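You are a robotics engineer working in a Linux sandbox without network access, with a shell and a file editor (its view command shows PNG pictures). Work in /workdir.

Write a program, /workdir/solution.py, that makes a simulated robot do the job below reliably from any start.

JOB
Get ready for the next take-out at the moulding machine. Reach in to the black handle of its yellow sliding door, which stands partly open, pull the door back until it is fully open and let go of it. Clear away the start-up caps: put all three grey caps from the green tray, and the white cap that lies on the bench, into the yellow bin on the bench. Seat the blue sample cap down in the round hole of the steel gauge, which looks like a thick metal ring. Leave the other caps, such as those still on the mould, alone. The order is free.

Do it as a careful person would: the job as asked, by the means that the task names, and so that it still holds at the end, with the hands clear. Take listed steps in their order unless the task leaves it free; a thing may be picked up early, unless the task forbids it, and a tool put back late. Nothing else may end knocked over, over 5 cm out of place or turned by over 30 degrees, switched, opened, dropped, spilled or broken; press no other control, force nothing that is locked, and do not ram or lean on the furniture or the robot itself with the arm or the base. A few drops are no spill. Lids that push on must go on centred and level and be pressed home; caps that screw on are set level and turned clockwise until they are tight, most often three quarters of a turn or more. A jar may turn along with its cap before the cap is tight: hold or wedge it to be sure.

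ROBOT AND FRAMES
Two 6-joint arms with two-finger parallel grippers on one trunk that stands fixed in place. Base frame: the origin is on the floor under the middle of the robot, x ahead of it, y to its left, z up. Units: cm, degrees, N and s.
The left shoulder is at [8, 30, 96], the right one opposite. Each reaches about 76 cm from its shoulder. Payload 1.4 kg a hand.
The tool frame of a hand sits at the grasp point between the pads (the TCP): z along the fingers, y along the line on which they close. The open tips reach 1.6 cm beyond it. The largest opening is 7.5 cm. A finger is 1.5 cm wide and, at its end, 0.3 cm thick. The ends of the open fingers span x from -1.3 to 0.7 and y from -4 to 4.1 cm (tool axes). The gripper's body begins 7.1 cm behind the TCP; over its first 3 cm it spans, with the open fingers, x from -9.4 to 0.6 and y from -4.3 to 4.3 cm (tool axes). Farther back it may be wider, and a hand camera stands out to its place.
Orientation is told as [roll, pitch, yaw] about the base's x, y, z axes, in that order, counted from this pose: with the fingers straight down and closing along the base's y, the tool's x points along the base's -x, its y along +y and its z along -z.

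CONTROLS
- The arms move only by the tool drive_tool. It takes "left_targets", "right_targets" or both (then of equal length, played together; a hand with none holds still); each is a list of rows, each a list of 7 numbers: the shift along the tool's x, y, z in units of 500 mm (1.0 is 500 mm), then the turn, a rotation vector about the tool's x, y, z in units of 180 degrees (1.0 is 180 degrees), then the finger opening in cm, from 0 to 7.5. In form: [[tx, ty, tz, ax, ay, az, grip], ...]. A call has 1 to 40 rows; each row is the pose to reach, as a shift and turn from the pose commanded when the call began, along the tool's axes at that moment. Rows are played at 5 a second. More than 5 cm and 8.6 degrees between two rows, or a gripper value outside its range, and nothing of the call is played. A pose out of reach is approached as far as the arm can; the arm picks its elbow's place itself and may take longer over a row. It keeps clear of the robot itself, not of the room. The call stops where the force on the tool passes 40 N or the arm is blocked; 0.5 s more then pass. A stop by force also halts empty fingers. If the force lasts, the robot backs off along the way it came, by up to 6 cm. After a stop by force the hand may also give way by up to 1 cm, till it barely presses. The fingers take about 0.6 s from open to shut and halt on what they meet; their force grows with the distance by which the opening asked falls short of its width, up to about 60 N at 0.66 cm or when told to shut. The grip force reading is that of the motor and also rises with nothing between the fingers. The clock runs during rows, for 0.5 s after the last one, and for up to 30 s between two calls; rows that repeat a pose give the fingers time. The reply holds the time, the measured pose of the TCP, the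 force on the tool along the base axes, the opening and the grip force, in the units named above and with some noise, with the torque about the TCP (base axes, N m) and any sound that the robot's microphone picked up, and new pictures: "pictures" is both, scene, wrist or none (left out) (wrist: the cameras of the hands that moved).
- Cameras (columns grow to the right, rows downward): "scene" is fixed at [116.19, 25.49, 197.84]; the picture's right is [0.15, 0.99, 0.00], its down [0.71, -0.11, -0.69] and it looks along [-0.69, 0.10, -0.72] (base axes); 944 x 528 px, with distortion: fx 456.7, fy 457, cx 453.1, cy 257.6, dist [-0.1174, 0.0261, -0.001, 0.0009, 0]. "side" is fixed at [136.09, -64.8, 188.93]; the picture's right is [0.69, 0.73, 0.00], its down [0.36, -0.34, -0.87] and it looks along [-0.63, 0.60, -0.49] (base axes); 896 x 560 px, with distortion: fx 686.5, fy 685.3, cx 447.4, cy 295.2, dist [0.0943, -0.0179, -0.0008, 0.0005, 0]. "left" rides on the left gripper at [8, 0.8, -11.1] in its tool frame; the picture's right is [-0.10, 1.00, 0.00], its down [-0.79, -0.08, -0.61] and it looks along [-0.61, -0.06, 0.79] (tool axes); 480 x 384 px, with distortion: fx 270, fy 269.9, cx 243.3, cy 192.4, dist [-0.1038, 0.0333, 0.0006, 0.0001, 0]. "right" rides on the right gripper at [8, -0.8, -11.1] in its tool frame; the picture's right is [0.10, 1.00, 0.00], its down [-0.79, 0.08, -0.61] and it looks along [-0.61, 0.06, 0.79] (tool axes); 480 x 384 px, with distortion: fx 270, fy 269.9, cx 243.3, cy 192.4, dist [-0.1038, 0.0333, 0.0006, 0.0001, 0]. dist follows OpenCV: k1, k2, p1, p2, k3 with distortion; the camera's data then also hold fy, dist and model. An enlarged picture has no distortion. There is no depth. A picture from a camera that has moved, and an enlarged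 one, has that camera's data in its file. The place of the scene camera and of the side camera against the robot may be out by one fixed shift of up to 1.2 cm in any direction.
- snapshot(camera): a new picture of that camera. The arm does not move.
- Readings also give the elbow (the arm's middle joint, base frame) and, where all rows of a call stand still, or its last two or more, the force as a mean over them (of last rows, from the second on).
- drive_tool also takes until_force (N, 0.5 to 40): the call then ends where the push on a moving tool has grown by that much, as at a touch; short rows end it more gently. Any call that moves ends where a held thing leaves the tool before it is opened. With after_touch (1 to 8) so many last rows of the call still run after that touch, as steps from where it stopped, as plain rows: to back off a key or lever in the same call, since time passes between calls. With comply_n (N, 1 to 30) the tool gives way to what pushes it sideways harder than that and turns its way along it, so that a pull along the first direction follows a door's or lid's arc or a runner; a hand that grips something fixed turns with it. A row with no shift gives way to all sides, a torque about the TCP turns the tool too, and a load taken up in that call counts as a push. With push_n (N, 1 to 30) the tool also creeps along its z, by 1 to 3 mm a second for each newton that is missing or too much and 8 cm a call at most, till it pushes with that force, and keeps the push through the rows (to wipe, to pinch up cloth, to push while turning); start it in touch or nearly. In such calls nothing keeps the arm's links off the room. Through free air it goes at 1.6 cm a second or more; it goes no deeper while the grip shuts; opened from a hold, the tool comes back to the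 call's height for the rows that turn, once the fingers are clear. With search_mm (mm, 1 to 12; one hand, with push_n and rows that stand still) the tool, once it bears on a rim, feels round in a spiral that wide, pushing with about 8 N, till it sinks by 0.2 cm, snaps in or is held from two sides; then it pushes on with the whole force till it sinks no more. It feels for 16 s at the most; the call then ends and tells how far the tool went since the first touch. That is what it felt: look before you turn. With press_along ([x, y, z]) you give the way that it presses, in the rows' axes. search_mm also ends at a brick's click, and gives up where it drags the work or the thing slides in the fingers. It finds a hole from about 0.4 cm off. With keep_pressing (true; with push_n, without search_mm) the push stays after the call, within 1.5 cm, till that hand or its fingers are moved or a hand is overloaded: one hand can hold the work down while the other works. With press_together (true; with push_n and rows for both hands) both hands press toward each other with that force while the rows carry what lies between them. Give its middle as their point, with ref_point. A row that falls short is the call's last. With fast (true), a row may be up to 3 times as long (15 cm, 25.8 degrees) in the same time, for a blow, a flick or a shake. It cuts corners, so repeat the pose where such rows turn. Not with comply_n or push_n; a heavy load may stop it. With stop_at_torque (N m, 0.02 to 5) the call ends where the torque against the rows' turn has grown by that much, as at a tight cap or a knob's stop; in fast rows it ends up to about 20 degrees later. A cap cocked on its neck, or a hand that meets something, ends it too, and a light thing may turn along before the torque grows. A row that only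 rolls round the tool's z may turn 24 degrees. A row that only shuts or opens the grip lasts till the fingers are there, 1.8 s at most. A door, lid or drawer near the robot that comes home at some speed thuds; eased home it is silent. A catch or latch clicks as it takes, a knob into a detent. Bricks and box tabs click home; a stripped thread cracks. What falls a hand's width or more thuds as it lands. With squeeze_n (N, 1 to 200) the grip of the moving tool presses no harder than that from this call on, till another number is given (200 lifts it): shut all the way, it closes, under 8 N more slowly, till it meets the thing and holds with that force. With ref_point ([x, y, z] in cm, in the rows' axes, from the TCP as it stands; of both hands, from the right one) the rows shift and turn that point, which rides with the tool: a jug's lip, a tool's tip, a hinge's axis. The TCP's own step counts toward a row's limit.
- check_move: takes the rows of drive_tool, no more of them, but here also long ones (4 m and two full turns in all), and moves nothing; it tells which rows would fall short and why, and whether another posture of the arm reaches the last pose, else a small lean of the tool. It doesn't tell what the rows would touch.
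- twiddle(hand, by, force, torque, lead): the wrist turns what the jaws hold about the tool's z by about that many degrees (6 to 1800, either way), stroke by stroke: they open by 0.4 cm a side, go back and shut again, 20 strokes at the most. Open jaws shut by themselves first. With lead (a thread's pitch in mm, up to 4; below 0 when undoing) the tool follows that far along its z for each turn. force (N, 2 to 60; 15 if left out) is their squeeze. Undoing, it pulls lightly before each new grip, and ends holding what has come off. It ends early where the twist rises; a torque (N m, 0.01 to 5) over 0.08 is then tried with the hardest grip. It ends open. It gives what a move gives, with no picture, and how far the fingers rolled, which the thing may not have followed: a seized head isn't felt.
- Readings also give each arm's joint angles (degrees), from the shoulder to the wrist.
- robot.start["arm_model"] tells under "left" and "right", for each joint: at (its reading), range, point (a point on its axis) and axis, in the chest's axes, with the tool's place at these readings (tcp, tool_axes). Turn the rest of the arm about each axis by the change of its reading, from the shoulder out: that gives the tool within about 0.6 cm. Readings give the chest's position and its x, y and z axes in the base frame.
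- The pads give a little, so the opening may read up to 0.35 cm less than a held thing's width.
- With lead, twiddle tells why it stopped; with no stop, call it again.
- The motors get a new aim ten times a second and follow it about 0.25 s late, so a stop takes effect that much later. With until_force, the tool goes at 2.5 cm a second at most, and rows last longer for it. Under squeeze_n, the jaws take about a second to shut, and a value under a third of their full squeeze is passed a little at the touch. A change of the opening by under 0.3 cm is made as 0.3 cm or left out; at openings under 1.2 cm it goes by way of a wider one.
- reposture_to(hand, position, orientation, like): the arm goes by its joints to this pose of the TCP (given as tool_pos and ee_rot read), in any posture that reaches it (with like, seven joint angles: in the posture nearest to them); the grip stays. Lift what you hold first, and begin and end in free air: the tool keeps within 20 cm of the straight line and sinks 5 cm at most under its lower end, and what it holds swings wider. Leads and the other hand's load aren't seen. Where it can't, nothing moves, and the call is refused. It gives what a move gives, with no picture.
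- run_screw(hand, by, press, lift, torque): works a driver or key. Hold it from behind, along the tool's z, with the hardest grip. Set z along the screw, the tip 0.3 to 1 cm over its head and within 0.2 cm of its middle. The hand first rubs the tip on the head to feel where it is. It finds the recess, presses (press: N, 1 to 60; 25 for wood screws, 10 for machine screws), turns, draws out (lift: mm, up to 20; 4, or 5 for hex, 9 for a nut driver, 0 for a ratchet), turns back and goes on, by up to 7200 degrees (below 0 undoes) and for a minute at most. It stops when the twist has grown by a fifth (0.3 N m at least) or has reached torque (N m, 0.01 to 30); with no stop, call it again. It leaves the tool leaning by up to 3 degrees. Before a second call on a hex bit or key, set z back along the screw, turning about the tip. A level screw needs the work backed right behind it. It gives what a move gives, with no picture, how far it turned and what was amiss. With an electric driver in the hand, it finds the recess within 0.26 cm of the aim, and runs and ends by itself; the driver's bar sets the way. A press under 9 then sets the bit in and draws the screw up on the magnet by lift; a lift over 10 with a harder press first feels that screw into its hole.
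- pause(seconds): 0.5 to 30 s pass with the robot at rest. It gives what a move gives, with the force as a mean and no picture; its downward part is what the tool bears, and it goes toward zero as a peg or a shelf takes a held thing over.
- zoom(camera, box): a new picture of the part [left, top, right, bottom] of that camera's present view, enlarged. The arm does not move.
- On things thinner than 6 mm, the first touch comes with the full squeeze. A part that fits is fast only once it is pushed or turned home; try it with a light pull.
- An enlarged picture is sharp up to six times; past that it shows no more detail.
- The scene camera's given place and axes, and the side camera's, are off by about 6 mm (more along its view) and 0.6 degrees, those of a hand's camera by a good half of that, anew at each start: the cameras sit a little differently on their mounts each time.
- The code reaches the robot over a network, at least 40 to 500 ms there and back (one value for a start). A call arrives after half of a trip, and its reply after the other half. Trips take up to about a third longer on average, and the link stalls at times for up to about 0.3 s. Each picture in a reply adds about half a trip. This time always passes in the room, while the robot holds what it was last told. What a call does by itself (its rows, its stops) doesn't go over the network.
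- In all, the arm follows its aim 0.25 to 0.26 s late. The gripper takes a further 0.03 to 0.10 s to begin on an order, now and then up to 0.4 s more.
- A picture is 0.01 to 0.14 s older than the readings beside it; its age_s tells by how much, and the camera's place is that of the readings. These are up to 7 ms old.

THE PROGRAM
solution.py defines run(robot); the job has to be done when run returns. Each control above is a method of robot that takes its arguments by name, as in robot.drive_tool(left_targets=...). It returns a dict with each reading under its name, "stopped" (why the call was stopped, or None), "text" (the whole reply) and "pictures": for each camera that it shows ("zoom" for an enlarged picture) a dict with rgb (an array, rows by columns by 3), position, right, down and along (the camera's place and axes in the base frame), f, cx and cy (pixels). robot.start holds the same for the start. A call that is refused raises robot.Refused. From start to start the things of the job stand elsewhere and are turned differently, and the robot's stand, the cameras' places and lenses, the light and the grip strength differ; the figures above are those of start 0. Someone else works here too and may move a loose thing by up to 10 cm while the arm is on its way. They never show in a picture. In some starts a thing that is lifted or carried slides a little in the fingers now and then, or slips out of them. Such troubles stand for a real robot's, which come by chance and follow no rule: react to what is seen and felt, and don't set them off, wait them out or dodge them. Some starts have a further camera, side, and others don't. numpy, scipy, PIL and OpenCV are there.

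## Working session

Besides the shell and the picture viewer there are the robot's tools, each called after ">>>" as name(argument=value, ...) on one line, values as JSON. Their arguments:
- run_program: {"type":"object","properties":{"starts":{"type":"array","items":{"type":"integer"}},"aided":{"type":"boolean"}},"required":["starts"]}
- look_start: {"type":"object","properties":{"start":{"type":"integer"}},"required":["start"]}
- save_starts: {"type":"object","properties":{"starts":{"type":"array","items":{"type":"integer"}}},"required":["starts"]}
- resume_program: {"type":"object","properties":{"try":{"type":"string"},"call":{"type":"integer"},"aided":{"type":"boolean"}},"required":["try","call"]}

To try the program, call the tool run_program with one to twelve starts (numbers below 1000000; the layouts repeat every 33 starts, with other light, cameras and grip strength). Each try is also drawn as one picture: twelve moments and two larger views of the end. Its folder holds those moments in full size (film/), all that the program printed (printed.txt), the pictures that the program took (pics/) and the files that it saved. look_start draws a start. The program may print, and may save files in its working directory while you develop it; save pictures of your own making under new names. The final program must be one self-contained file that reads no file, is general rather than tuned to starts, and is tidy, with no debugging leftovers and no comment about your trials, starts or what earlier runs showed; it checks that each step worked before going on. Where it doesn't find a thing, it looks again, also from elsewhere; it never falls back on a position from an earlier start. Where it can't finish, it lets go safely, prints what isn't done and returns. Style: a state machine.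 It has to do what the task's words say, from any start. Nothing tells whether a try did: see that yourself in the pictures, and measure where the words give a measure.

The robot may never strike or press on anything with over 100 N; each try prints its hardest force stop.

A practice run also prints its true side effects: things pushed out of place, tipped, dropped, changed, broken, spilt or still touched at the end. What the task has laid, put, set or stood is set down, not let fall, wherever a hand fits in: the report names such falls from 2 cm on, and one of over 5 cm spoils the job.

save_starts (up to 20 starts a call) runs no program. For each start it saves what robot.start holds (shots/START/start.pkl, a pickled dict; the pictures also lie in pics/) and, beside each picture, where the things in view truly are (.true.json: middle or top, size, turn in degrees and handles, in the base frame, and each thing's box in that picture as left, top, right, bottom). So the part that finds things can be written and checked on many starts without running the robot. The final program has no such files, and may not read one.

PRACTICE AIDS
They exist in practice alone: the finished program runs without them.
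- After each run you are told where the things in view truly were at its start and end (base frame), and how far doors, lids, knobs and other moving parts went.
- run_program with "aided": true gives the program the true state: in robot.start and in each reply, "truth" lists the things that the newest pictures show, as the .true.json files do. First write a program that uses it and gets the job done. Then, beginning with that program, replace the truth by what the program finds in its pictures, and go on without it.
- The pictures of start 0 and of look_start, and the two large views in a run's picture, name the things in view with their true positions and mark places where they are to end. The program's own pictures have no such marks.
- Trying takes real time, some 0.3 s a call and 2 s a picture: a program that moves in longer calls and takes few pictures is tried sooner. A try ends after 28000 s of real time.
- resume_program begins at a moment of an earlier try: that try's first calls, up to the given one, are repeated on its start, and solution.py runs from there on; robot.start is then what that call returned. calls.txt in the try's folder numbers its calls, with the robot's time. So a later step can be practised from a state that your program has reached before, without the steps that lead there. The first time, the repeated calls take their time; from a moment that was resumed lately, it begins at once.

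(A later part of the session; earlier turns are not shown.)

View /tmp/a.png

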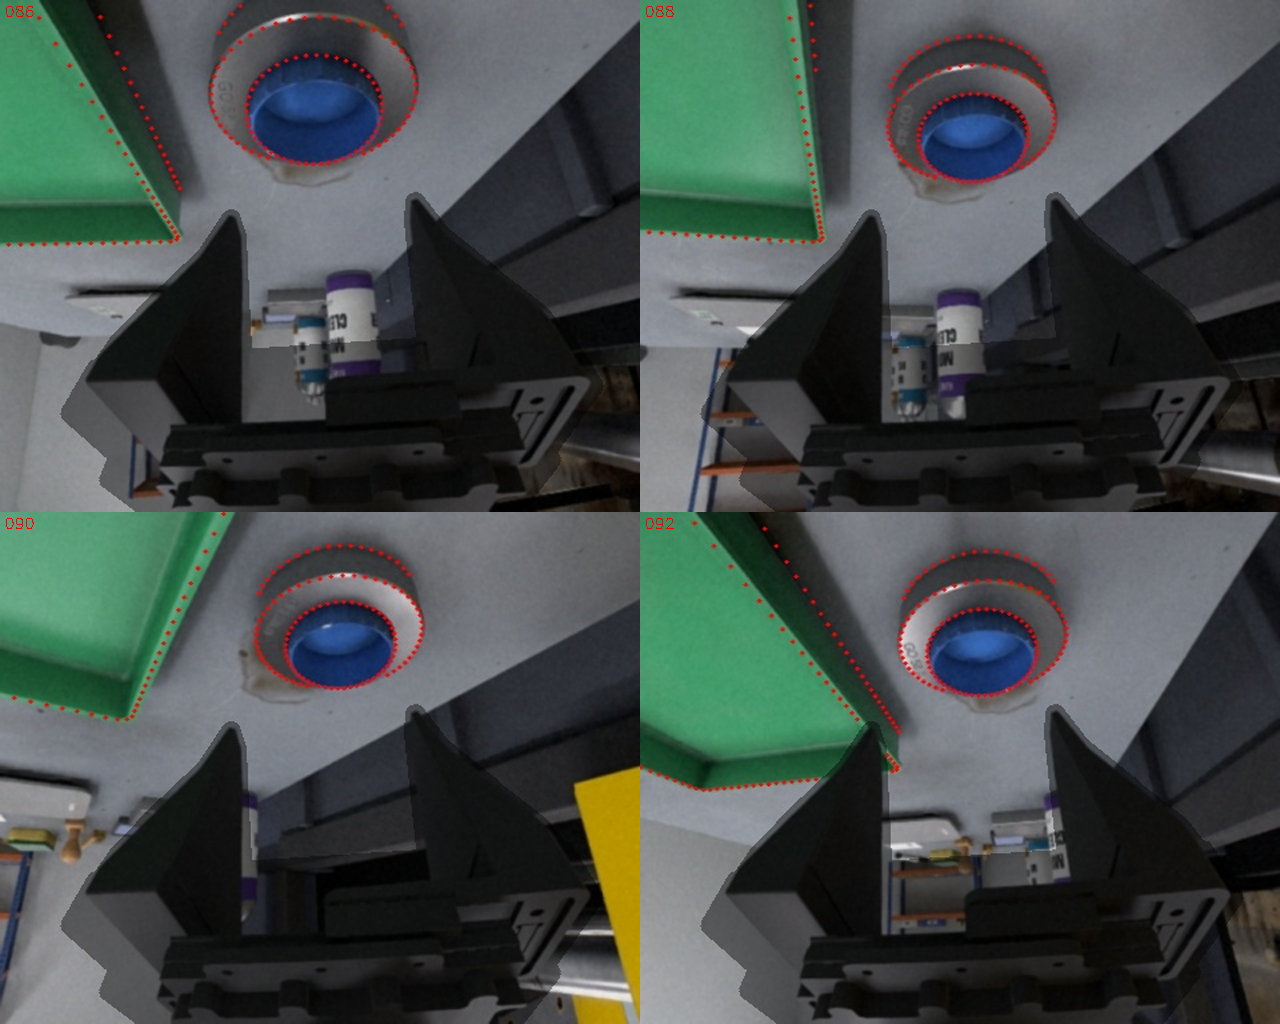

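```bash
cd /workdir; wc -l parts/*; cat parts/1_geometry* parts/2_vision*
```

```text
   262 parts/1_geometry.py
   457 parts/2_vision.py
   105 parts/3_door.py
   285 parts/4_scene.py
    92 parts/5_arm.py
   307 parts/6_plan.py
   509 parts/7_job.py
  2017 total
"""Get the moulding machine ready for the next take-out.

The robot pulls the sliding door fully open, sets the start-up caps down in the
yellow bin and seats the blue sample cap in the gauge.  One Kalman filter holds
the places of the things together with the errors of the hands and cameras, and
every picture updates it.  Grasps and ways are searched against a model of the
arm, and a state machine (class Job) runs the steps and checks each of them.

Units: cm, N and s; joint angles and headings in degrees, other turns in radians.
Poses are 4 x 4 matrices, and most functions take whole stacks of them.
"""
from collections import Counter
from functools import lru_cache
from itertools import combinations, product
from typing import NamedTuple

import cv2
import numpy as np
from scipy.spatial import ConvexHull
from scipy.spatial.transform import Rotation

SIDES = ("left", "right")
UP = np.array([0.0, 0.0, 1.0])
BENCH = 74.0                                # height of the bench top
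WORK_AREA = (22.0, 88.0, -40.0, 72.0)       # x and y limits of where things are sought


# ----------------------------------------------------------------------------- poses

def pose(position=(0, 0, 0), axes=np.eye(3)):
    position, axes = np.asarray(position, float), np.asarray(axes, float)
    T = np.zeros(np.broadcast_shapes(position.shape[:-1], axes.shape[:-2]) + (4, 4))
    T[..., :3, :3], T[..., :3, 3], T[..., 3, 3] = axes, position, 1
    return T


def place(T):
    return T[..., :3, 3]


def axes(T):
    return T[..., :3, :3]


def inverse(T):
    back = np.swapaxes(axes(T), -1, -2)
    return pose(-(back @ place(T)[..., None])[..., 0], back)


def carry(T, points):
    """Rows of points, taken from the frame T into its parent's frame."""
    return points @ np.swapaxes(axes(T), -1, -2) + place(T)[..., None, :]


def turn(vector):
    return Rotation.from_rotvec(vector).as_matrix()


def turn_between(A, B):
    """The rotation vector, in A's axes, that turns A into B."""
    return Rotation.from_matrix(np.swapaxes(axes(A), -1, -2) @ axes(B)).as_rotvec()


def spin(axis, degrees):
    """Rotation matrices about the x (0), y (1) or z (2) axis."""
    angle = np.radians(degrees)
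    i, j = (axis + 1) % 3, (axis + 2) % 3
    R = np.zeros(np.shape(angle) + (3, 3))
    R[..., axis, axis], R[..., i, i], R[..., j, j] = 1, np.cos(angle), np.cos(angle)
    R[..., j, i], R[..., i, j] = np.sin(angle), -np.sin(angle)
    return R


def shifted(T, by):
    return pose(place(T) + by, axes(T))


def between(A, B, shares):
    """Poses on the straight way from A to B."""
    shares = np.asarray(shares, float)[:, None]
    return pose(place(A) + shares * (place(B) - place(A)), axes(A) @ turn(shares * turn_between(A, B)))


def length(vectors):
    return np.linalg.norm(vectors, axis=-1)


def tilt(T):
    """How far a frame's z axis is from upright, in degrees."""
    return np.degrees(np.arccos(np.clip(T[..., 2, 2], -1, 1)))


# ----------------------------------------------------------------------------- the arm's build

FINGERS_DOWN = np.diag([-1.0, 1.0, -1.0])
SHOULDER = {"left": np.array([6.0, 30.0, 96.0]), "right": np.array([6.0, -30.0, 96.0])}
SHOULDER_OFFSET, UPPER_ARM, FOREARM, WRIST, HAND, HAND_OFFSET = 2.0, 26.40, 25.22, 7.40, 16.63, 4.40
FOREARM_BEND = 13.76
JOINT_LOW = np.array([-148.0, -88.0, 16.0, -86.0, -88.0, -118.0])
JOINT_HIGH = np.array([148.0, 118.0, 175.0, 86.0, 88.0, 118.0])
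WIDEST = 7.5


def hand_axes(heading, lean):
    """Tool axes with a level closing line and the fingers leaning forward from straight down."""
    return spin(2, heading) @ spin(1, -np.asarray(lean)) @ FINGERS_DOWN


def solve_arm(side, T):
    """Joint angles (base, shoulder, elbow, pitch, swing, roll) for tool poses; out of reach the elbow passes its limit."""
    wrist = place(T) - HAND * T[..., :3, 2] - HAND_OFFSET * T[..., :3, 0] - SHOULDER[side]
    base = np.degrees(np.arctan2(wrist[..., 1], wrist[..., 0]))
    R = spin(2, -base) @ axes(T)
    pitch = (np.degrees(np.arctan2(R[..., 0, 2], R[..., 2, 2])) + 70) % 360 - 70
    swing = np.degrees(np.arcsin(np.clip(R[..., 1, 2], -1, 1)))
    R = spin(1, -pitch) @ R
    roll = np.degrees(np.arctan2(-R[..., 0, 1], R[..., 0, 0]))
    out = length(wrist[..., :2]) - SHOULDER_OFFSET - WRIST * np.sin(np.radians(pitch))
    up = wrist[..., 2] - WRIST * np.cos(np.radians(pitch))
    cosine = (out ** 2 + up ** 2 - UPPER_ARM ** 2 - FOREARM ** 2) / (2 * UPPER_ARM * FOREARM)
    bend, excess = np.arccos(np.clip(cosine, -1, 1)), np.degrees(np.sqrt(2 * np.maximum(cosine - 1, 0)))
    shoulder = np.degrees(np.arctan2(out, up) - np.arctan2(FOREARM * np.sin(bend), UPPER_ARM + FOREARM * np.cos(bend)))
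    elbow = np.degrees(bend) + FOREARM_BEND
    return np.stack([base, shoulder, elbow - excess, pitch - shoulder - elbow, swing, roll], -1)


def joint_room(q):
    """Degrees left to the nearest joint limit.  Near the straight arm, each cm of spare reach counts as 5 degrees."""
    room, bend = np.minimum(q - JOINT_LOW, JOINT_HIGH - q), q[..., 2] - FOREARM_BEND
    room[..., 2] = np.minimum(bend * np.abs(bend) / 100, JOINT_HIGH[2] - q[..., 2])
    return room.min(-1)


def tool_pose(side, q):
    """The tool pose for joint angles."""
    base, shoulder, elbow, pitch, swing, roll = np.moveaxis(q, -1, 0)
    slopes = np.radians(np.stack([shoulder, shoulder + elbow - FOREARM_BEND, shoulder + elbow + pitch], -1))
    out, up = (part(slopes) @ (UPPER_ARM, FOREARM, WRIST) for part in (np.sin, np.cos))
    plane = spin(2, base)
    R = plane @ spin(1, shoulder + elbow + pitch) @ spin(0, -swing) @ spin(2, roll)
    hinge = SHOULDER[side] + (SHOULDER_OFFSET + out)[..., None] * plane[..., 0] + up[..., None] * UP
    return pose(hinge + HAND * R[..., 2] + HAND_OFFSET * R[..., 0], R)


def link_balls(side, q):
    """The centres of balls that cover the arm's links."""
    base, shoulder, elbow, pitch = np.moveaxis(q, -1, 0)[:4]
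    plane = spin(2, base)

    def along(angle):
        return (plane @ spin(1, angle))[..., 2]

    root = SHOULDER[side] + SHOULDER_OFFSET * plane[..., 0]
    middle = root + UPPER_ARM * along(shoulder)
    knee = middle + 7.5 * along(shoulder + elbow - 55)
    wrist = middle + FOREARM * along(shoulder + elbow - FOREARM_BEND)
    hinge = wrist + WRIST * along(shoulder + elbow + pitch)
    links = ((root, middle, 6), (knee, wrist, 6), (wrist, hinge, 2), (hinge, hinge + 6 * axes(tool_pose(side, q))[..., 2], 3))
    balls = [a + (b - a) * (k + 1) / n for a, b, n in links for k in range(n)]
    return np.stack(balls + [root, knee, hinge - 5 * along(shoulder + elbow + pitch + 90)], -2)


LINK_RADIUS = np.array([4.5] * 13 + [4.0, 3.5, 3.5, 3.5] + [5.5, 4.5, 4.5])


def block(xs, ys, zs):
    return np.array([(x, y, z) for x in xs for y in ys for z in zs], float)


def hand_parts(gap, camera=False):
    """The gripper as convex pieces, each given by its corners in the tool frame."""
    g = gap / 2
    sections = [block((0.7, back), (g, g + thick), (z,)) for z, back, thick in
                ((1.6, -0.4, 0.25), (-1.0, -3.0, 0.67), (-3.2, -5.2, 1.56), (-4.8, -9.3, 2.25), (-6.0, -9.3, 2.4))]
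    finger = [np.vstack(pair) for pair in zip(sections, sections[1:])]
    wide = max(g + 2.4, 4.6)
    parts = finger + [part * (1, -1, 1) for part in finger]
    parts += [block((0.7, -9.4), (-wide, wide), (-5.6, -7.0)), block((0.3, -9.4), (-4.6, 4.6), (-7.0, -8.3)),
              block((-1.5, -7.3), (-3.2, 3.2), (-8.3, -14.0))]
    if camera:
        parts += [block((7.0, 10.2), (-2.4, 2.4), (-9.8, -13.5)), block((-1.5, 7.0), (-1.6, 1.6), (-9.8, -12.6))]
    return parts


@lru_cache(maxsize=None)
def hand_points(gap):
    """Points spread over the gripper and its camera, for testing clearances."""
    points = np.vstack([part for part in hand_parts(gap, camera=True)] +
                       [np.linspace(a, b, int(length(b - a) / 0.4) + 2)
                        for part in hand_parts(gap, camera=True) for a, b in combinations(part, 2)])
    cell = np.where(points[:, 2:] > -1.1, 0.5, np.where(points[:, 2:] > -6.1, 1.1, 1.8))
    return points[np.unique(np.c_[np.round(points / cell), cell], axis=0, return_index=True)[1]]


# ----------------------------------------------------------------------------- shapes of the things

RIM, FOOT, DARK, PAINT = range(4)


class Edges:
    """Points on the visible edges of a shape, each with its direction, outward normal, band width and kind."""

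    def __init__(self, rows):
        rows = np.vstack(rows)
        self.points, self.tangents, self.normals = rows[:, 0:3], rows[:, 3:6], rows[:, 6:9]
        self.widths, self.kinds = rows[:, 9], rows[:, 10].astype(int)


class Vessel(Edges):
    """An open vessel with upright walls, whose plan is a rounded rectangle or a circle."""

    def __init__(self, half, corner, wall, height, floor, count, lines):
        self.half, self.corner, self.wall, self.height, self.floor = np.array(half), corner, wall, height, floor
        self.round = corner == half[0]
        self.plan, self.outward = self.outline(count)
        super().__init__([np.c_[self.plan - inset * self.outward + z * UP, np.cross(UP, self.outward), self.outward,
                                np.tile((width, kind), (count, 1))] for inset, z, width, kind in lines])

    def outline(self, count):
        normals = spin(2, np.arange(0.5, 361))[..., 0]
        points = np.sign(normals) * np.r_[self.half - self.corner, 0] + self.corner * normals
        way = np.r_[0, np.cumsum(length(np.diff(points, axis=0)))]
        at = (np.arange(count) + 0.5) * way[-1] / count
        return [np.stack([np.interp(at, way, column) for column in table.T], 1) for table in (points, normals)]

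    def beyond(self, points):
        """How far points lie outside the outer wall, seen from above."""
        x = np.abs(points[..., 0]) - (self.half[0] - self.corner)
        y = np.abs(points[..., 1]) - (self.half[1] - self.corner)
        return np.hypot(np.maximum(x, 0), np.maximum(y, 0)) + np.minimum(np.maximum(x, y), 0) - self.corner

    def aside(self, points):
        """Distance, seen from above, of points from the wall of a box or from the whole of a round thing."""
        beyond = self.beyond(points)
        return beyond if self.round else np.abs(beyond + self.wall / 2) - self.wall / 2

    def clearance(self, points):
        aside, above = self.aside(points), points[..., 2] - self.height
        return np.hypot(np.maximum(aside, 0), np.maximum(above, 0)) + np.minimum(np.maximum(aside, above), 0)


CAP = Vessel((2.85, 2.85), 2.85, 0.2, 2.6, 0.15, 48, [(0.11, 2.6, 0.12, RIM), (0.03, 0.05, 0, FOOT)])
GAUGE = Vessel((4.6, 4.6), 4.6, 1.7, 2.0, 0.4, 56, [(0.06, 1.97, 0, RIM), (1.62, 1.97, 0, RIM), (0, 0.05, 0, FOOT)])
TRAY = Vessel((14.73, 10.76), 1.39, 0.6, 3.5, 0.4, 120, [(0.3, 3.5, 0.6, RIM), (0.23, 0.1, 0, FOOT)])
BIN = Vessel((10.18, 8.21), 1.35, 0.6, 10.0, 0.4, 96, [(0.3, 10.0, 0.6, RIM), (0.2, 0.1, 0, FOOT)])
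CAP_POINTS = np.vstack([CAP.plan[::3], CAP.plan[::3] + CAP.height * UP, CAP.plan[::6] / 2])
MIDDLE = CAP.height / 2 * UP[None]


def finger_edges(gap):
    """The outlines of the two fingers as the hand's camera sees them."""
    g, rows = gap / 2, []
    depths = np.linspace(1.3, -4.6, 14)
    thickness = np.interp(-depths, (-1.5, -0.5, 1.0, 2.5, 4.0, 5.0), (0.235, 0.424, 0.669, 1.26, 1.9, 2.3))
    lines = [(np.c_[np.full(14, 0.7), g + thickness, depths], (0, 1, 0)),
             (np.linspace((-0.6, g - 0.063, 1.3), (-5.0, g + 0.261, -3.1), 14), (0, -1, 0)),
             (np.linspace((0.7, g + 0.12, 1.5), (0.7, g + 0.18, 1.5), 3), (0, 0, 1))]
    for points, normal in lines:
        tangents = np.gradient(points, axis=0)
        row = np.c_[points, tangents / length(tangents)[:, None], np.tile((*normal, 0, DARK), (len(points), 1))]
        rows += [row, row * ((1, -1, 1) * 3 + (1, 1))]
    return Edges(rows)


# ----------------------------------------------------------------------------- the filter

class Belief:
    """Small corrections to all frames, with their joint covariance."""

    def __init__(self):
        self.mean, self.cov = np.zeros(0), np.zeros((0, 0))

    def grow(self, spreads):
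        """Add corrections with these standard deviations; gives their slots."""
        slots = len(self.mean) + np.arange(len(spreads))
        self.mean, self.cov = np.pad(self.mean, (0, len(slots))), np.pad(self.cov, (0, len(slots)))
        self.cov[slots, slots] = np.square(spreads)
        return slots

    def forget(self, slots):
        self.mean[slots] = self.cov[slots] = self.cov[:, slots] = 0


class Frame:
    """A pose in its parent's frame: a nominal one, and a shift and turn that the filter estimates."""

    colour = None

    def __init__(self, belief, nominal, shift=0.0, degrees=0.0, parent=None):
        self.belief, self.slot = belief, belief.grow(np.zeros(6))
        self.reset(nominal, shift, degrees, parent)

    def reset(self, nominal, shift=0.0, degrees=0.0, parent=None):
        self.nominal, self.parent = nominal, parent
        self.belief.forget(self.slot)
        self.loosen(shift, degrees)

    def loosen(self, shift=0.0, degrees=0.0):
        self.belief.cov[self.slot, self.slot] += np.r_[shift * np.ones(3), np.radians(degrees) * np.ones(3)] ** 2

    def correction(self):
        values = self.belief.mean[self.slot]
        return pose(values[:3], cv2.Rodrigues(values[3:])[0])

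    @property
    def own(self):
        return self.nominal @ self.correction()

    @property
    def pose(self):
        return self.parent.pose @ self.own if self.parent else self.own

    @property
    def place(self):
        return place(self.pose)

    def slots(self):
        return np.r_[self.slot, self.parent.slots()] if self.parent else self.slot


class Hand(Frame):
    """A hand's true pose.  Each joint stands off its reading by a fixed offset and by some play that comes and goes."""

    OFFSETS = np.array([0.5, 0.7, 0.5, 2.5, 1.3, 1.3])      # usual sizes in degrees
    PLAY = np.array([0.15, 0.15, 0.12, 1.1, 0.6, 0.45])

    def __init__(self, belief, arm):
        super().__init__(belief, pose((0, 0, -0.3)), 0.2, 0.2)
        self.arm, self.side = arm, arm.side
        self.offsets, self.play, self.stand = (belief.grow(spreads) for spreads in (self.OFFSETS, self.PLAY, [0.3] * 3))
        self.lever = place(tool_pose(self.side, arm.joints + np.eye(6))) - place(tool_pose(self.side, arm.joints))

    def errors(self):
        """The joints' errors and the shift of the whole arm, which makes up for the offsets in the home posture."""
        mean = self.belief.mean
        return mean[self.offsets] + mean[self.play], mean[self.stand] - mean[self.offsets] @ self.lever

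    def pose_at(self, q):
        """Where the hand is when its joints read q."""
        turns, shift = self.errors()
< truncated lines 350-467 >
...lf.free, hull, 0)
            cv2.polylines(self.free, [hull], True, 0, int(2 * margin * self.scale(corners.mean(0))) + 1)

    def from_above(self, height, area, cell):
        """The picture and its mask, laid out on a level plane: rows along x, columns along y."""
        x, y = np.meshgrid(np.arange(area[0], area[1], cell), np.arange(area[2], area[3], cell), indexing="ij")
        pixels = self.project(np.stack([x, y, np.full_like(x, height)], -1))
        return sample(self.image, pixels), (sample(self.free, pixels) > 0.99).astype(np.float32)


# ----------------------------------------------------------------------------- finding things

class Plan:
    """The directions of a picture's edges and its colours, as if all lay on one level plane."""

    def __init__(self, view, height, area, cell):
        image, free = view.from_above(height, area, cell / 2)
        self.image, self.free = image[::2, ::2], cv2.erode(free, np.ones((5, 5), np.uint8))[::2, ::2]
        self.grain = grain(cv2.GaussianBlur(image, (0, 0), 0.7), 1.2, 0.02)[::2, ::2] * self.free[..., None]
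        self.corner, self.cell = np.array([area[0], area[2]]), cell

    def total(self, layer, points, weights):
        """For each cell, the weighted mean of a layer over points set off from it."""
        cells = points[:, :2] / self.cell
        reach = int(np.abs(cells).max()) + 2
        kernel, whole = np.zeros((2 * reach + 1,) * 2, np.float32), np.floor(cells).astype(int)
        for step in ((0, 0), (0, 1), (1, 0), (1, 1)):
            share = (1 - np.abs(cells - whole - step)).prod(1)
            np.add.at(kernel, tuple((whole + step + reach).T), weights * share / len(points))
        return cv2.filter2D(np.ascontiguousarray(layer, np.float32), -1, kernel, borderType=cv2.BORDER_CONSTANT)

    def outline(self, points, normals):
        """For each cell, how well the edges round it follow an outline; one at best."""
        double = 2 * np.arctan2(normals[:, 0], normals[:, 1])
        fit = self.total(self.grain[..., 0], points, np.cos(double)) + self.total(self.grain[..., 1], points, np.sin(double))
        return fit / np.maximum(self.total(self.free, points, 1.0), 0.65)

    def ring(self, radius):
        normals = spin(2, np.arange(0, 360, 3.0))[..., 0]
        return self.outline(radius * normals, normals)

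    def peaks(self, score, least, spacing):
        """Places (x, y) of the best cells, best first."""
        score, found = score.copy(), []
        while score.max() > least and len(found) < 20:
            i, j = np.unravel_index(score.argmax(), score.shape)
            found.append(self.corner + self.cell * np.array([i, j]))
            cv2.circle(score, (int(j), int(i)), int(spacing / self.cell), -1, -1)
        return found


def find_box(view, shape, colour, area):
    """The rough pose of the tray or the bin, by the colour and edges of its rim; None if not seen."""
    image, free = view.from_above(BENCH + shape.height, area, 1.0)
    patch = cv2.blur(tint(image, colour) * free * ramp(image.max(-1), 30, 70), (15, 15))
    if patch.max() < 0.25:
        return None
    best = (0.0, None)
    for _ in range(2):
        i, j = np.unravel_index(patch.argmax(), patch.shape)
        cv2.circle(patch, (int(j), int(i)), 25, 0, -1)
        x, y = area[0] + i, area[2] + j
        plan = Plan(view, BENCH + shape.height, (x - 32, x + 32, y - 32, y + 32), 0.5)
        coloured, rim = tint(plan.image, colour) * plan.free, shape.plan - shape.wall / 2 * shape.outward
        for heading in np.arange(0, 180, 3.0):
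            R = spin(2, heading)
            seen = np.maximum(plan.total(plan.free, rim @ R.T, 1.0), 0.5)
            score = plan.outline(rim @ R.T, shape.outward @ R.T) * (plan.total(coloured, rim @ R.T, 1.0) / seen) ** 2
            if score.max() > best[0]:
                best = (score.max(), pose((*plan.peaks(score, 0, 99)[0], BENCH), R))
        if best[0] > 0.55 or patch.max() < 0.25:
            break
    return best[1] if best[0] > 0.3 else None


def find_rounds(view, area):
    """Candidates for the gauge and for caps: lists of places (x, y)."""
    top, face, foot = (Plan(view, BENCH + z, area, 0.25) for z in (CAP.height + 0.2, GAUGE.height, 0.25))
    gauges = (face.ring(4.55) + face.ring(2.98)) * 0.42 + foot.ring(4.6) * 0.16
    caps = top.ring(2.75) * 0.75 + foot.ring(2.78) * 0.25
    return face.peaks(gauges, 0.45, 6.0), top.peaks(caps, 0.42, 1.2)


def cap_colour(view, T):
    """Blue or plain for a cap at this pose; None if that spot has another colour."""
    points = carry(T, np.vstack([CAP.plan[::2] * share for share in (0.35, 0.65, 0.85)]) + CAP.height * UP)
    rgb = sample(view.image, view.project(points))[view.shows(points)]
    if len(rgb) < 15 or tint(rgb, "green").mean() > 0.6 or tint(rgb, "yellow").mean() > 0.6:
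        return None
    return "blue" if tint(rgb, "blue").mean() > 0.25 else "plain"


# ----------------------------------------------------------------------------- fitting edges

def facing(view, thing):
    """For each edge point, how far its wall faces the camera: from -1 to 1."""
    sight = carry(inverse(thing.pose), place(view.camera.pose)[None]) - thing.shape.points
    return (sight * thing.shape.normals).sum(1) / length(sight[:, :2])


def visible_edges(view, thing, others):
    """Which edge points of a thing the view can show."""
    eye, points = place(view.camera.pose), carry(thing.pose, thing.shape.points)
    ok = ((thing.shape.kinds != FOOT) | (facing(view, thing) > 0.2)) & view.shows(points)
    for other in others:
        if other is not thing and ok.any():
            start, end = carry(inverse(other.pose), points), carry(inverse(other.pose), eye[None])
            rise = np.maximum(end[:, 2] - start[:, 2], 0.1)
            under, over = (np.clip((z - start[:, 2]) / rise, 0, 1) for z in (0, other.shape.height))
            beyond = other.shape.beyond(start + np.linspace(under, over, 8)[..., None] * (end - start))
            ok &= ~((beyond.min(0) < 0.2) & (beyond.max(0) > -other.shape.wall - 0.2) & (over > 0.004))
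            if under.max() > 0:
                ok &= ~((beyond[0] < 0) & (under > 0))
    return ok


class Trace:
    """Chosen edge points of a thing in a picture: their pixel places, outward normals and half band widths."""

    def __init__(self, view, thing, chosen):
        shape, T = thing.shape, thing.pose
        self.view, self.colour, self.kind, points = view, thing.colour, shape.kinds[0], shape.points[chosen]
        self.pixels = view.project(carry(T, points))
        along = view.project(carry(T, points + 0.05 * shape.tangents[chosen])) - self.pixels
        outward = view.project(carry(T, points + 0.05 * shape.normals[chosen])) - self.pixels
        normals = along[:, ::-1] * (1, -1) / (length(along)[:, None] + 1e-9)
        across, widths = (outward * normals).sum(1), shape.widths[chosen]
        self.normals = normals * np.where(across < 0, -1, 1)[:, None]
        self.half = np.where(widths > 0, np.maximum(np.abs(across) * widths * 10, 0.9), 0)[:, None]
        self.outmost = ((shape.kinds == FOOT) | (facing(view, thing) < 0.05))[chosen, None]

    def spots(self, offsets):
        return self.pixels[:, None] + offsets[..., None] * self.normals[:, None]

    def colours(self, offsets):
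        sideways = (self.normals[:, ::-1] * (1, -1))[:, None]
        return sum(sample(self.view.image, self.spots(offsets) + k * sideways) for k in (-1.5, 0, 1.5)) / 3

    def contrast(self, offsets, span):
        outer, inner = self.colours(offsets + span), self.colours(offsets - span)
        if self.kind == DARK:
            return 60 * np.maximum(np.log((outer.max(-1) + 10) / (inner.max(-1) + 10)), 0) * ramp(inner.max(-1), 150, 90)
        if self.kind == PAINT:
            return np.maximum((inner - outer) @ (0.5, 0.5, -1.0), 0)
        return length(outer - inner)

    def plausible(self, offsets, span):
        """Whether the thing's colour lies inside an edge at these offsets, and ends there if the edge is its outline."""
        if not self.colour:
            return 1.0
        inner, outer = (tint(self.colours(offsets + self.half + side * (span + 1.5)), self.colour) for side in (-1, 1))
        return inner * np.where(self.outmost, 1 - outer, 1)

    def match(self, reach):
        """Seek each edge point along its normal: the places found, and weights from 0 to 1."""
        offsets = reach[:, None] * np.linspace(-1, 1, 25)
        span = np.maximum(reach[:, None] / 24, 0.7)
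        strength = (sum(np.sqrt(self.contrast(offsets + side * self.half, span) + 2) for side in (-1, 1)) / 2) ** 2 - 2
        strength *= sample(self.view.free, self.spots(offsets)) > 0.99
        gate = self.plausible(offsets, span) * np.ones_like(strength)
        rows, best = np.arange(len(reach)), np.argmax(strength * gate * np.exp(-np.linspace(-1, 1, 25) ** 2), 1)
        near = np.clip(best[:, None] + np.arange(-3, 4), 1, 23)
        top = near[rows, strength[rows[:, None], near].argmax(1)]
        before, peak, after = (strength[rows, top + k] for k in (-1, 0, 1))
        fraction = np.clip((before - after) / (2 * np.minimum(before + after - 2 * peak, -1e-3)), -1, 1)
        found = offsets[rows, top] + fraction * reach / 12
        weights = np.maximum(peak, 0) / (peak + 8) * gate[rows, best] * (peak >= np.maximum(before, after))
        return self.spots(found[:, None])[:, 0], weights

    def agreement(self):
        """For each edge point, how well the picture's edges run along it there: one at best, zero by chance."""
        x, y = self.normals.T
        fit = sum((sample(self.view.grain, self.spots(side * self.half))[:, 0] * np.c_[x * x - y * y, 2 * x * y]).sum(1)
                  for side in (-1, 1)) / 2
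        return fit * np.ravel(0.4 + 0.6 * self.plausible(0 * self.half, 0.7))


class Fit:
    """One update of the belief from one picture.  It changes the mean; keep() or undo() ends it."""

    def __init__(self, view, things, others=()):
        self.view, self.things, self.others, self.belief = view, things, others, view.camera.belief
        self.prior = self.belief.mean.copy()
        slots = np.unique(np.concatenate([frame.slots() for frame in (view.camera, *things)]))
        self.slots = slots[self.belief.cov[slots, slots] > 0]
        self.information = np.zeros((len(self.slots),) * 2)
        self.quality, self.footing, self.share = (dict.fromkeys(things, 0.0) for _ in range(3))

    def pixels(self, chosen):
        return self.view.project(np.vstack([carry(thing.pose, thing.shape.points[ok]) for thing, ok in chosen.items()]))

    def slopes(self, chosen, normals):
        """How far the chosen edge points move along their normals with each of the corrections."""
        mean, pixels, columns = self.belief.mean, self.pixels(chosen), []
        for slot in self.slots:
            mean[slot] += 1e-4
            columns.append(((self.pixels(chosen) - pixels) * normals).sum(1) / 1e-4)
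            mean[slot] -= 1e-4
        return np.array(columns).T

    def solve(self, slope, miss, weights, reach):
        """Move the mean so that edge points meet the targets that they now miss."""
        mean, slots = self.belief.mean, self.slots
        at_prior, left = miss - slope @ (mean - self.prior)[slots], miss
        for share in (1.0, 0.6, 0.35, 0.25):
            trust = weights / (1 + (left / np.maximum(share * reach, 0.6)) ** 2) ** 2
            self.information = slope.T @ (trust[:, None] * slope)
            self.pull = -np.linalg.solve(np.eye(len(slots)) + self.information @ self.belief.cov[np.ix_(slots, slots)],
                                         slope.T @ (trust * at_prior))
            change = self.belief.cov[:, slots] @ self.pull
            left = at_prior + slope @ change[slots]
        mean[:] = self.prior + change

    def surprise(self):
        """How unlikely the change was beforehand, as a squared number of standard deviations."""
        return float(self.pull @ (self.belief.mean - self.prior)[self.slots])

    def seed(self, sightings):
        """Start from rough poses at which things were found in this picture."""
        chosen, targets, normals = {}, [], []
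        for thing, T in sightings.items():
            points = carry(T, thing.shape.points)
            chosen[thing] = (thing.shape.kinds == RIM) & self.view.shows(points)
            targets.append(self.view.project(points[chosen[thing]]))
            along = self.view.project(points + 0.05 * thing.shape.tangents @ axes(T).T)[chosen[thing]] - targets[-1]
            normals.append(along[:, ::-1] * (1, -1) / (length(along)[:, None] + 1e-9))
        weights = np.concatenate([np.full(ok.sum(), (0.8 / self.view.scale(thing.place)) ** 2) for thing, ok in chosen.items()])
        targets, normals = np.vstack(targets), np.vstack(normals)
        for _ in range(3):
            self.solve(self.slopes(chosen, normals), ((self.pixels(chosen) - targets) * normals).sum(1), weights, 999)
        return self

    def refine(self, most=45.0, rounds=7):
        """Follow the edges in the picture, seeking each first as far as it is uncertain, up to so many pixels."""
        for share in np.linspace(1, 0, rounds) ** 2:
            chosen = {thing: ok for thing in self.things if (ok := visible_edges(self.view, thing, self.others)).sum() > 5}
            if not chosen:
                break
            traces = [Trace(self.view, thing, ok) for thing, ok in chosen.items()]
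            normals = np.vstack([trace.normals for trace in traces])
            slope = self.slopes(chosen, normals)
            spread = np.sqrt(np.abs((slope @ self.belief.cov[np.ix_(self.slots, self.slots)] * slope).sum(1)))
            reach = 2 + share * np.minimum(3 * spread, most)
            parts = np.split(reach, np.cumsum([len(trace.pixels) for trace in traces])[:-1])
            targets, weights = map(np.concatenate, zip(*(trace.match(part) for trace, part in zip(traces, parts))))
            weights *= np.concatenate([np.where(thing.shape.kinds[ok] == FOOT, 0.6 if thing.colour else 0.3, 1.0)
                                       for thing, ok in chosen.items()]) / (1.5 + (0.2 * reach) ** 2)
            self.solve(slope, ((self.pixels(chosen) - targets) * normals).sum(1), weights, reach)
        for thing, ok in chosen.items():
            fit, main = Trace(self.view, thing, ok).agreement(), thing.shape.kinds[ok] != FOOT
            self.share[thing] = main.sum() / (thing.shape.kinds != FOOT).sum()
            self.quality[thing], self.footing[thing] = (fit[part].mean() if part.any() else 0.0 for part in (main, ~main))
        return self

    def keep(self):
        cov, slots = self.belief.cov, self.slots
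        gain = np.linalg.solve(np.eye(len(slots)) + self.information @ cov[np.ix_(slots, slots)], self.information)
        cov -= cov[:, slots] @ gain @ cov[slots]
        cov[:] = (cov + cov.T) / 2

    def undo(self):
        self.belief.mean[:len(self.prior)] = self.prior
```

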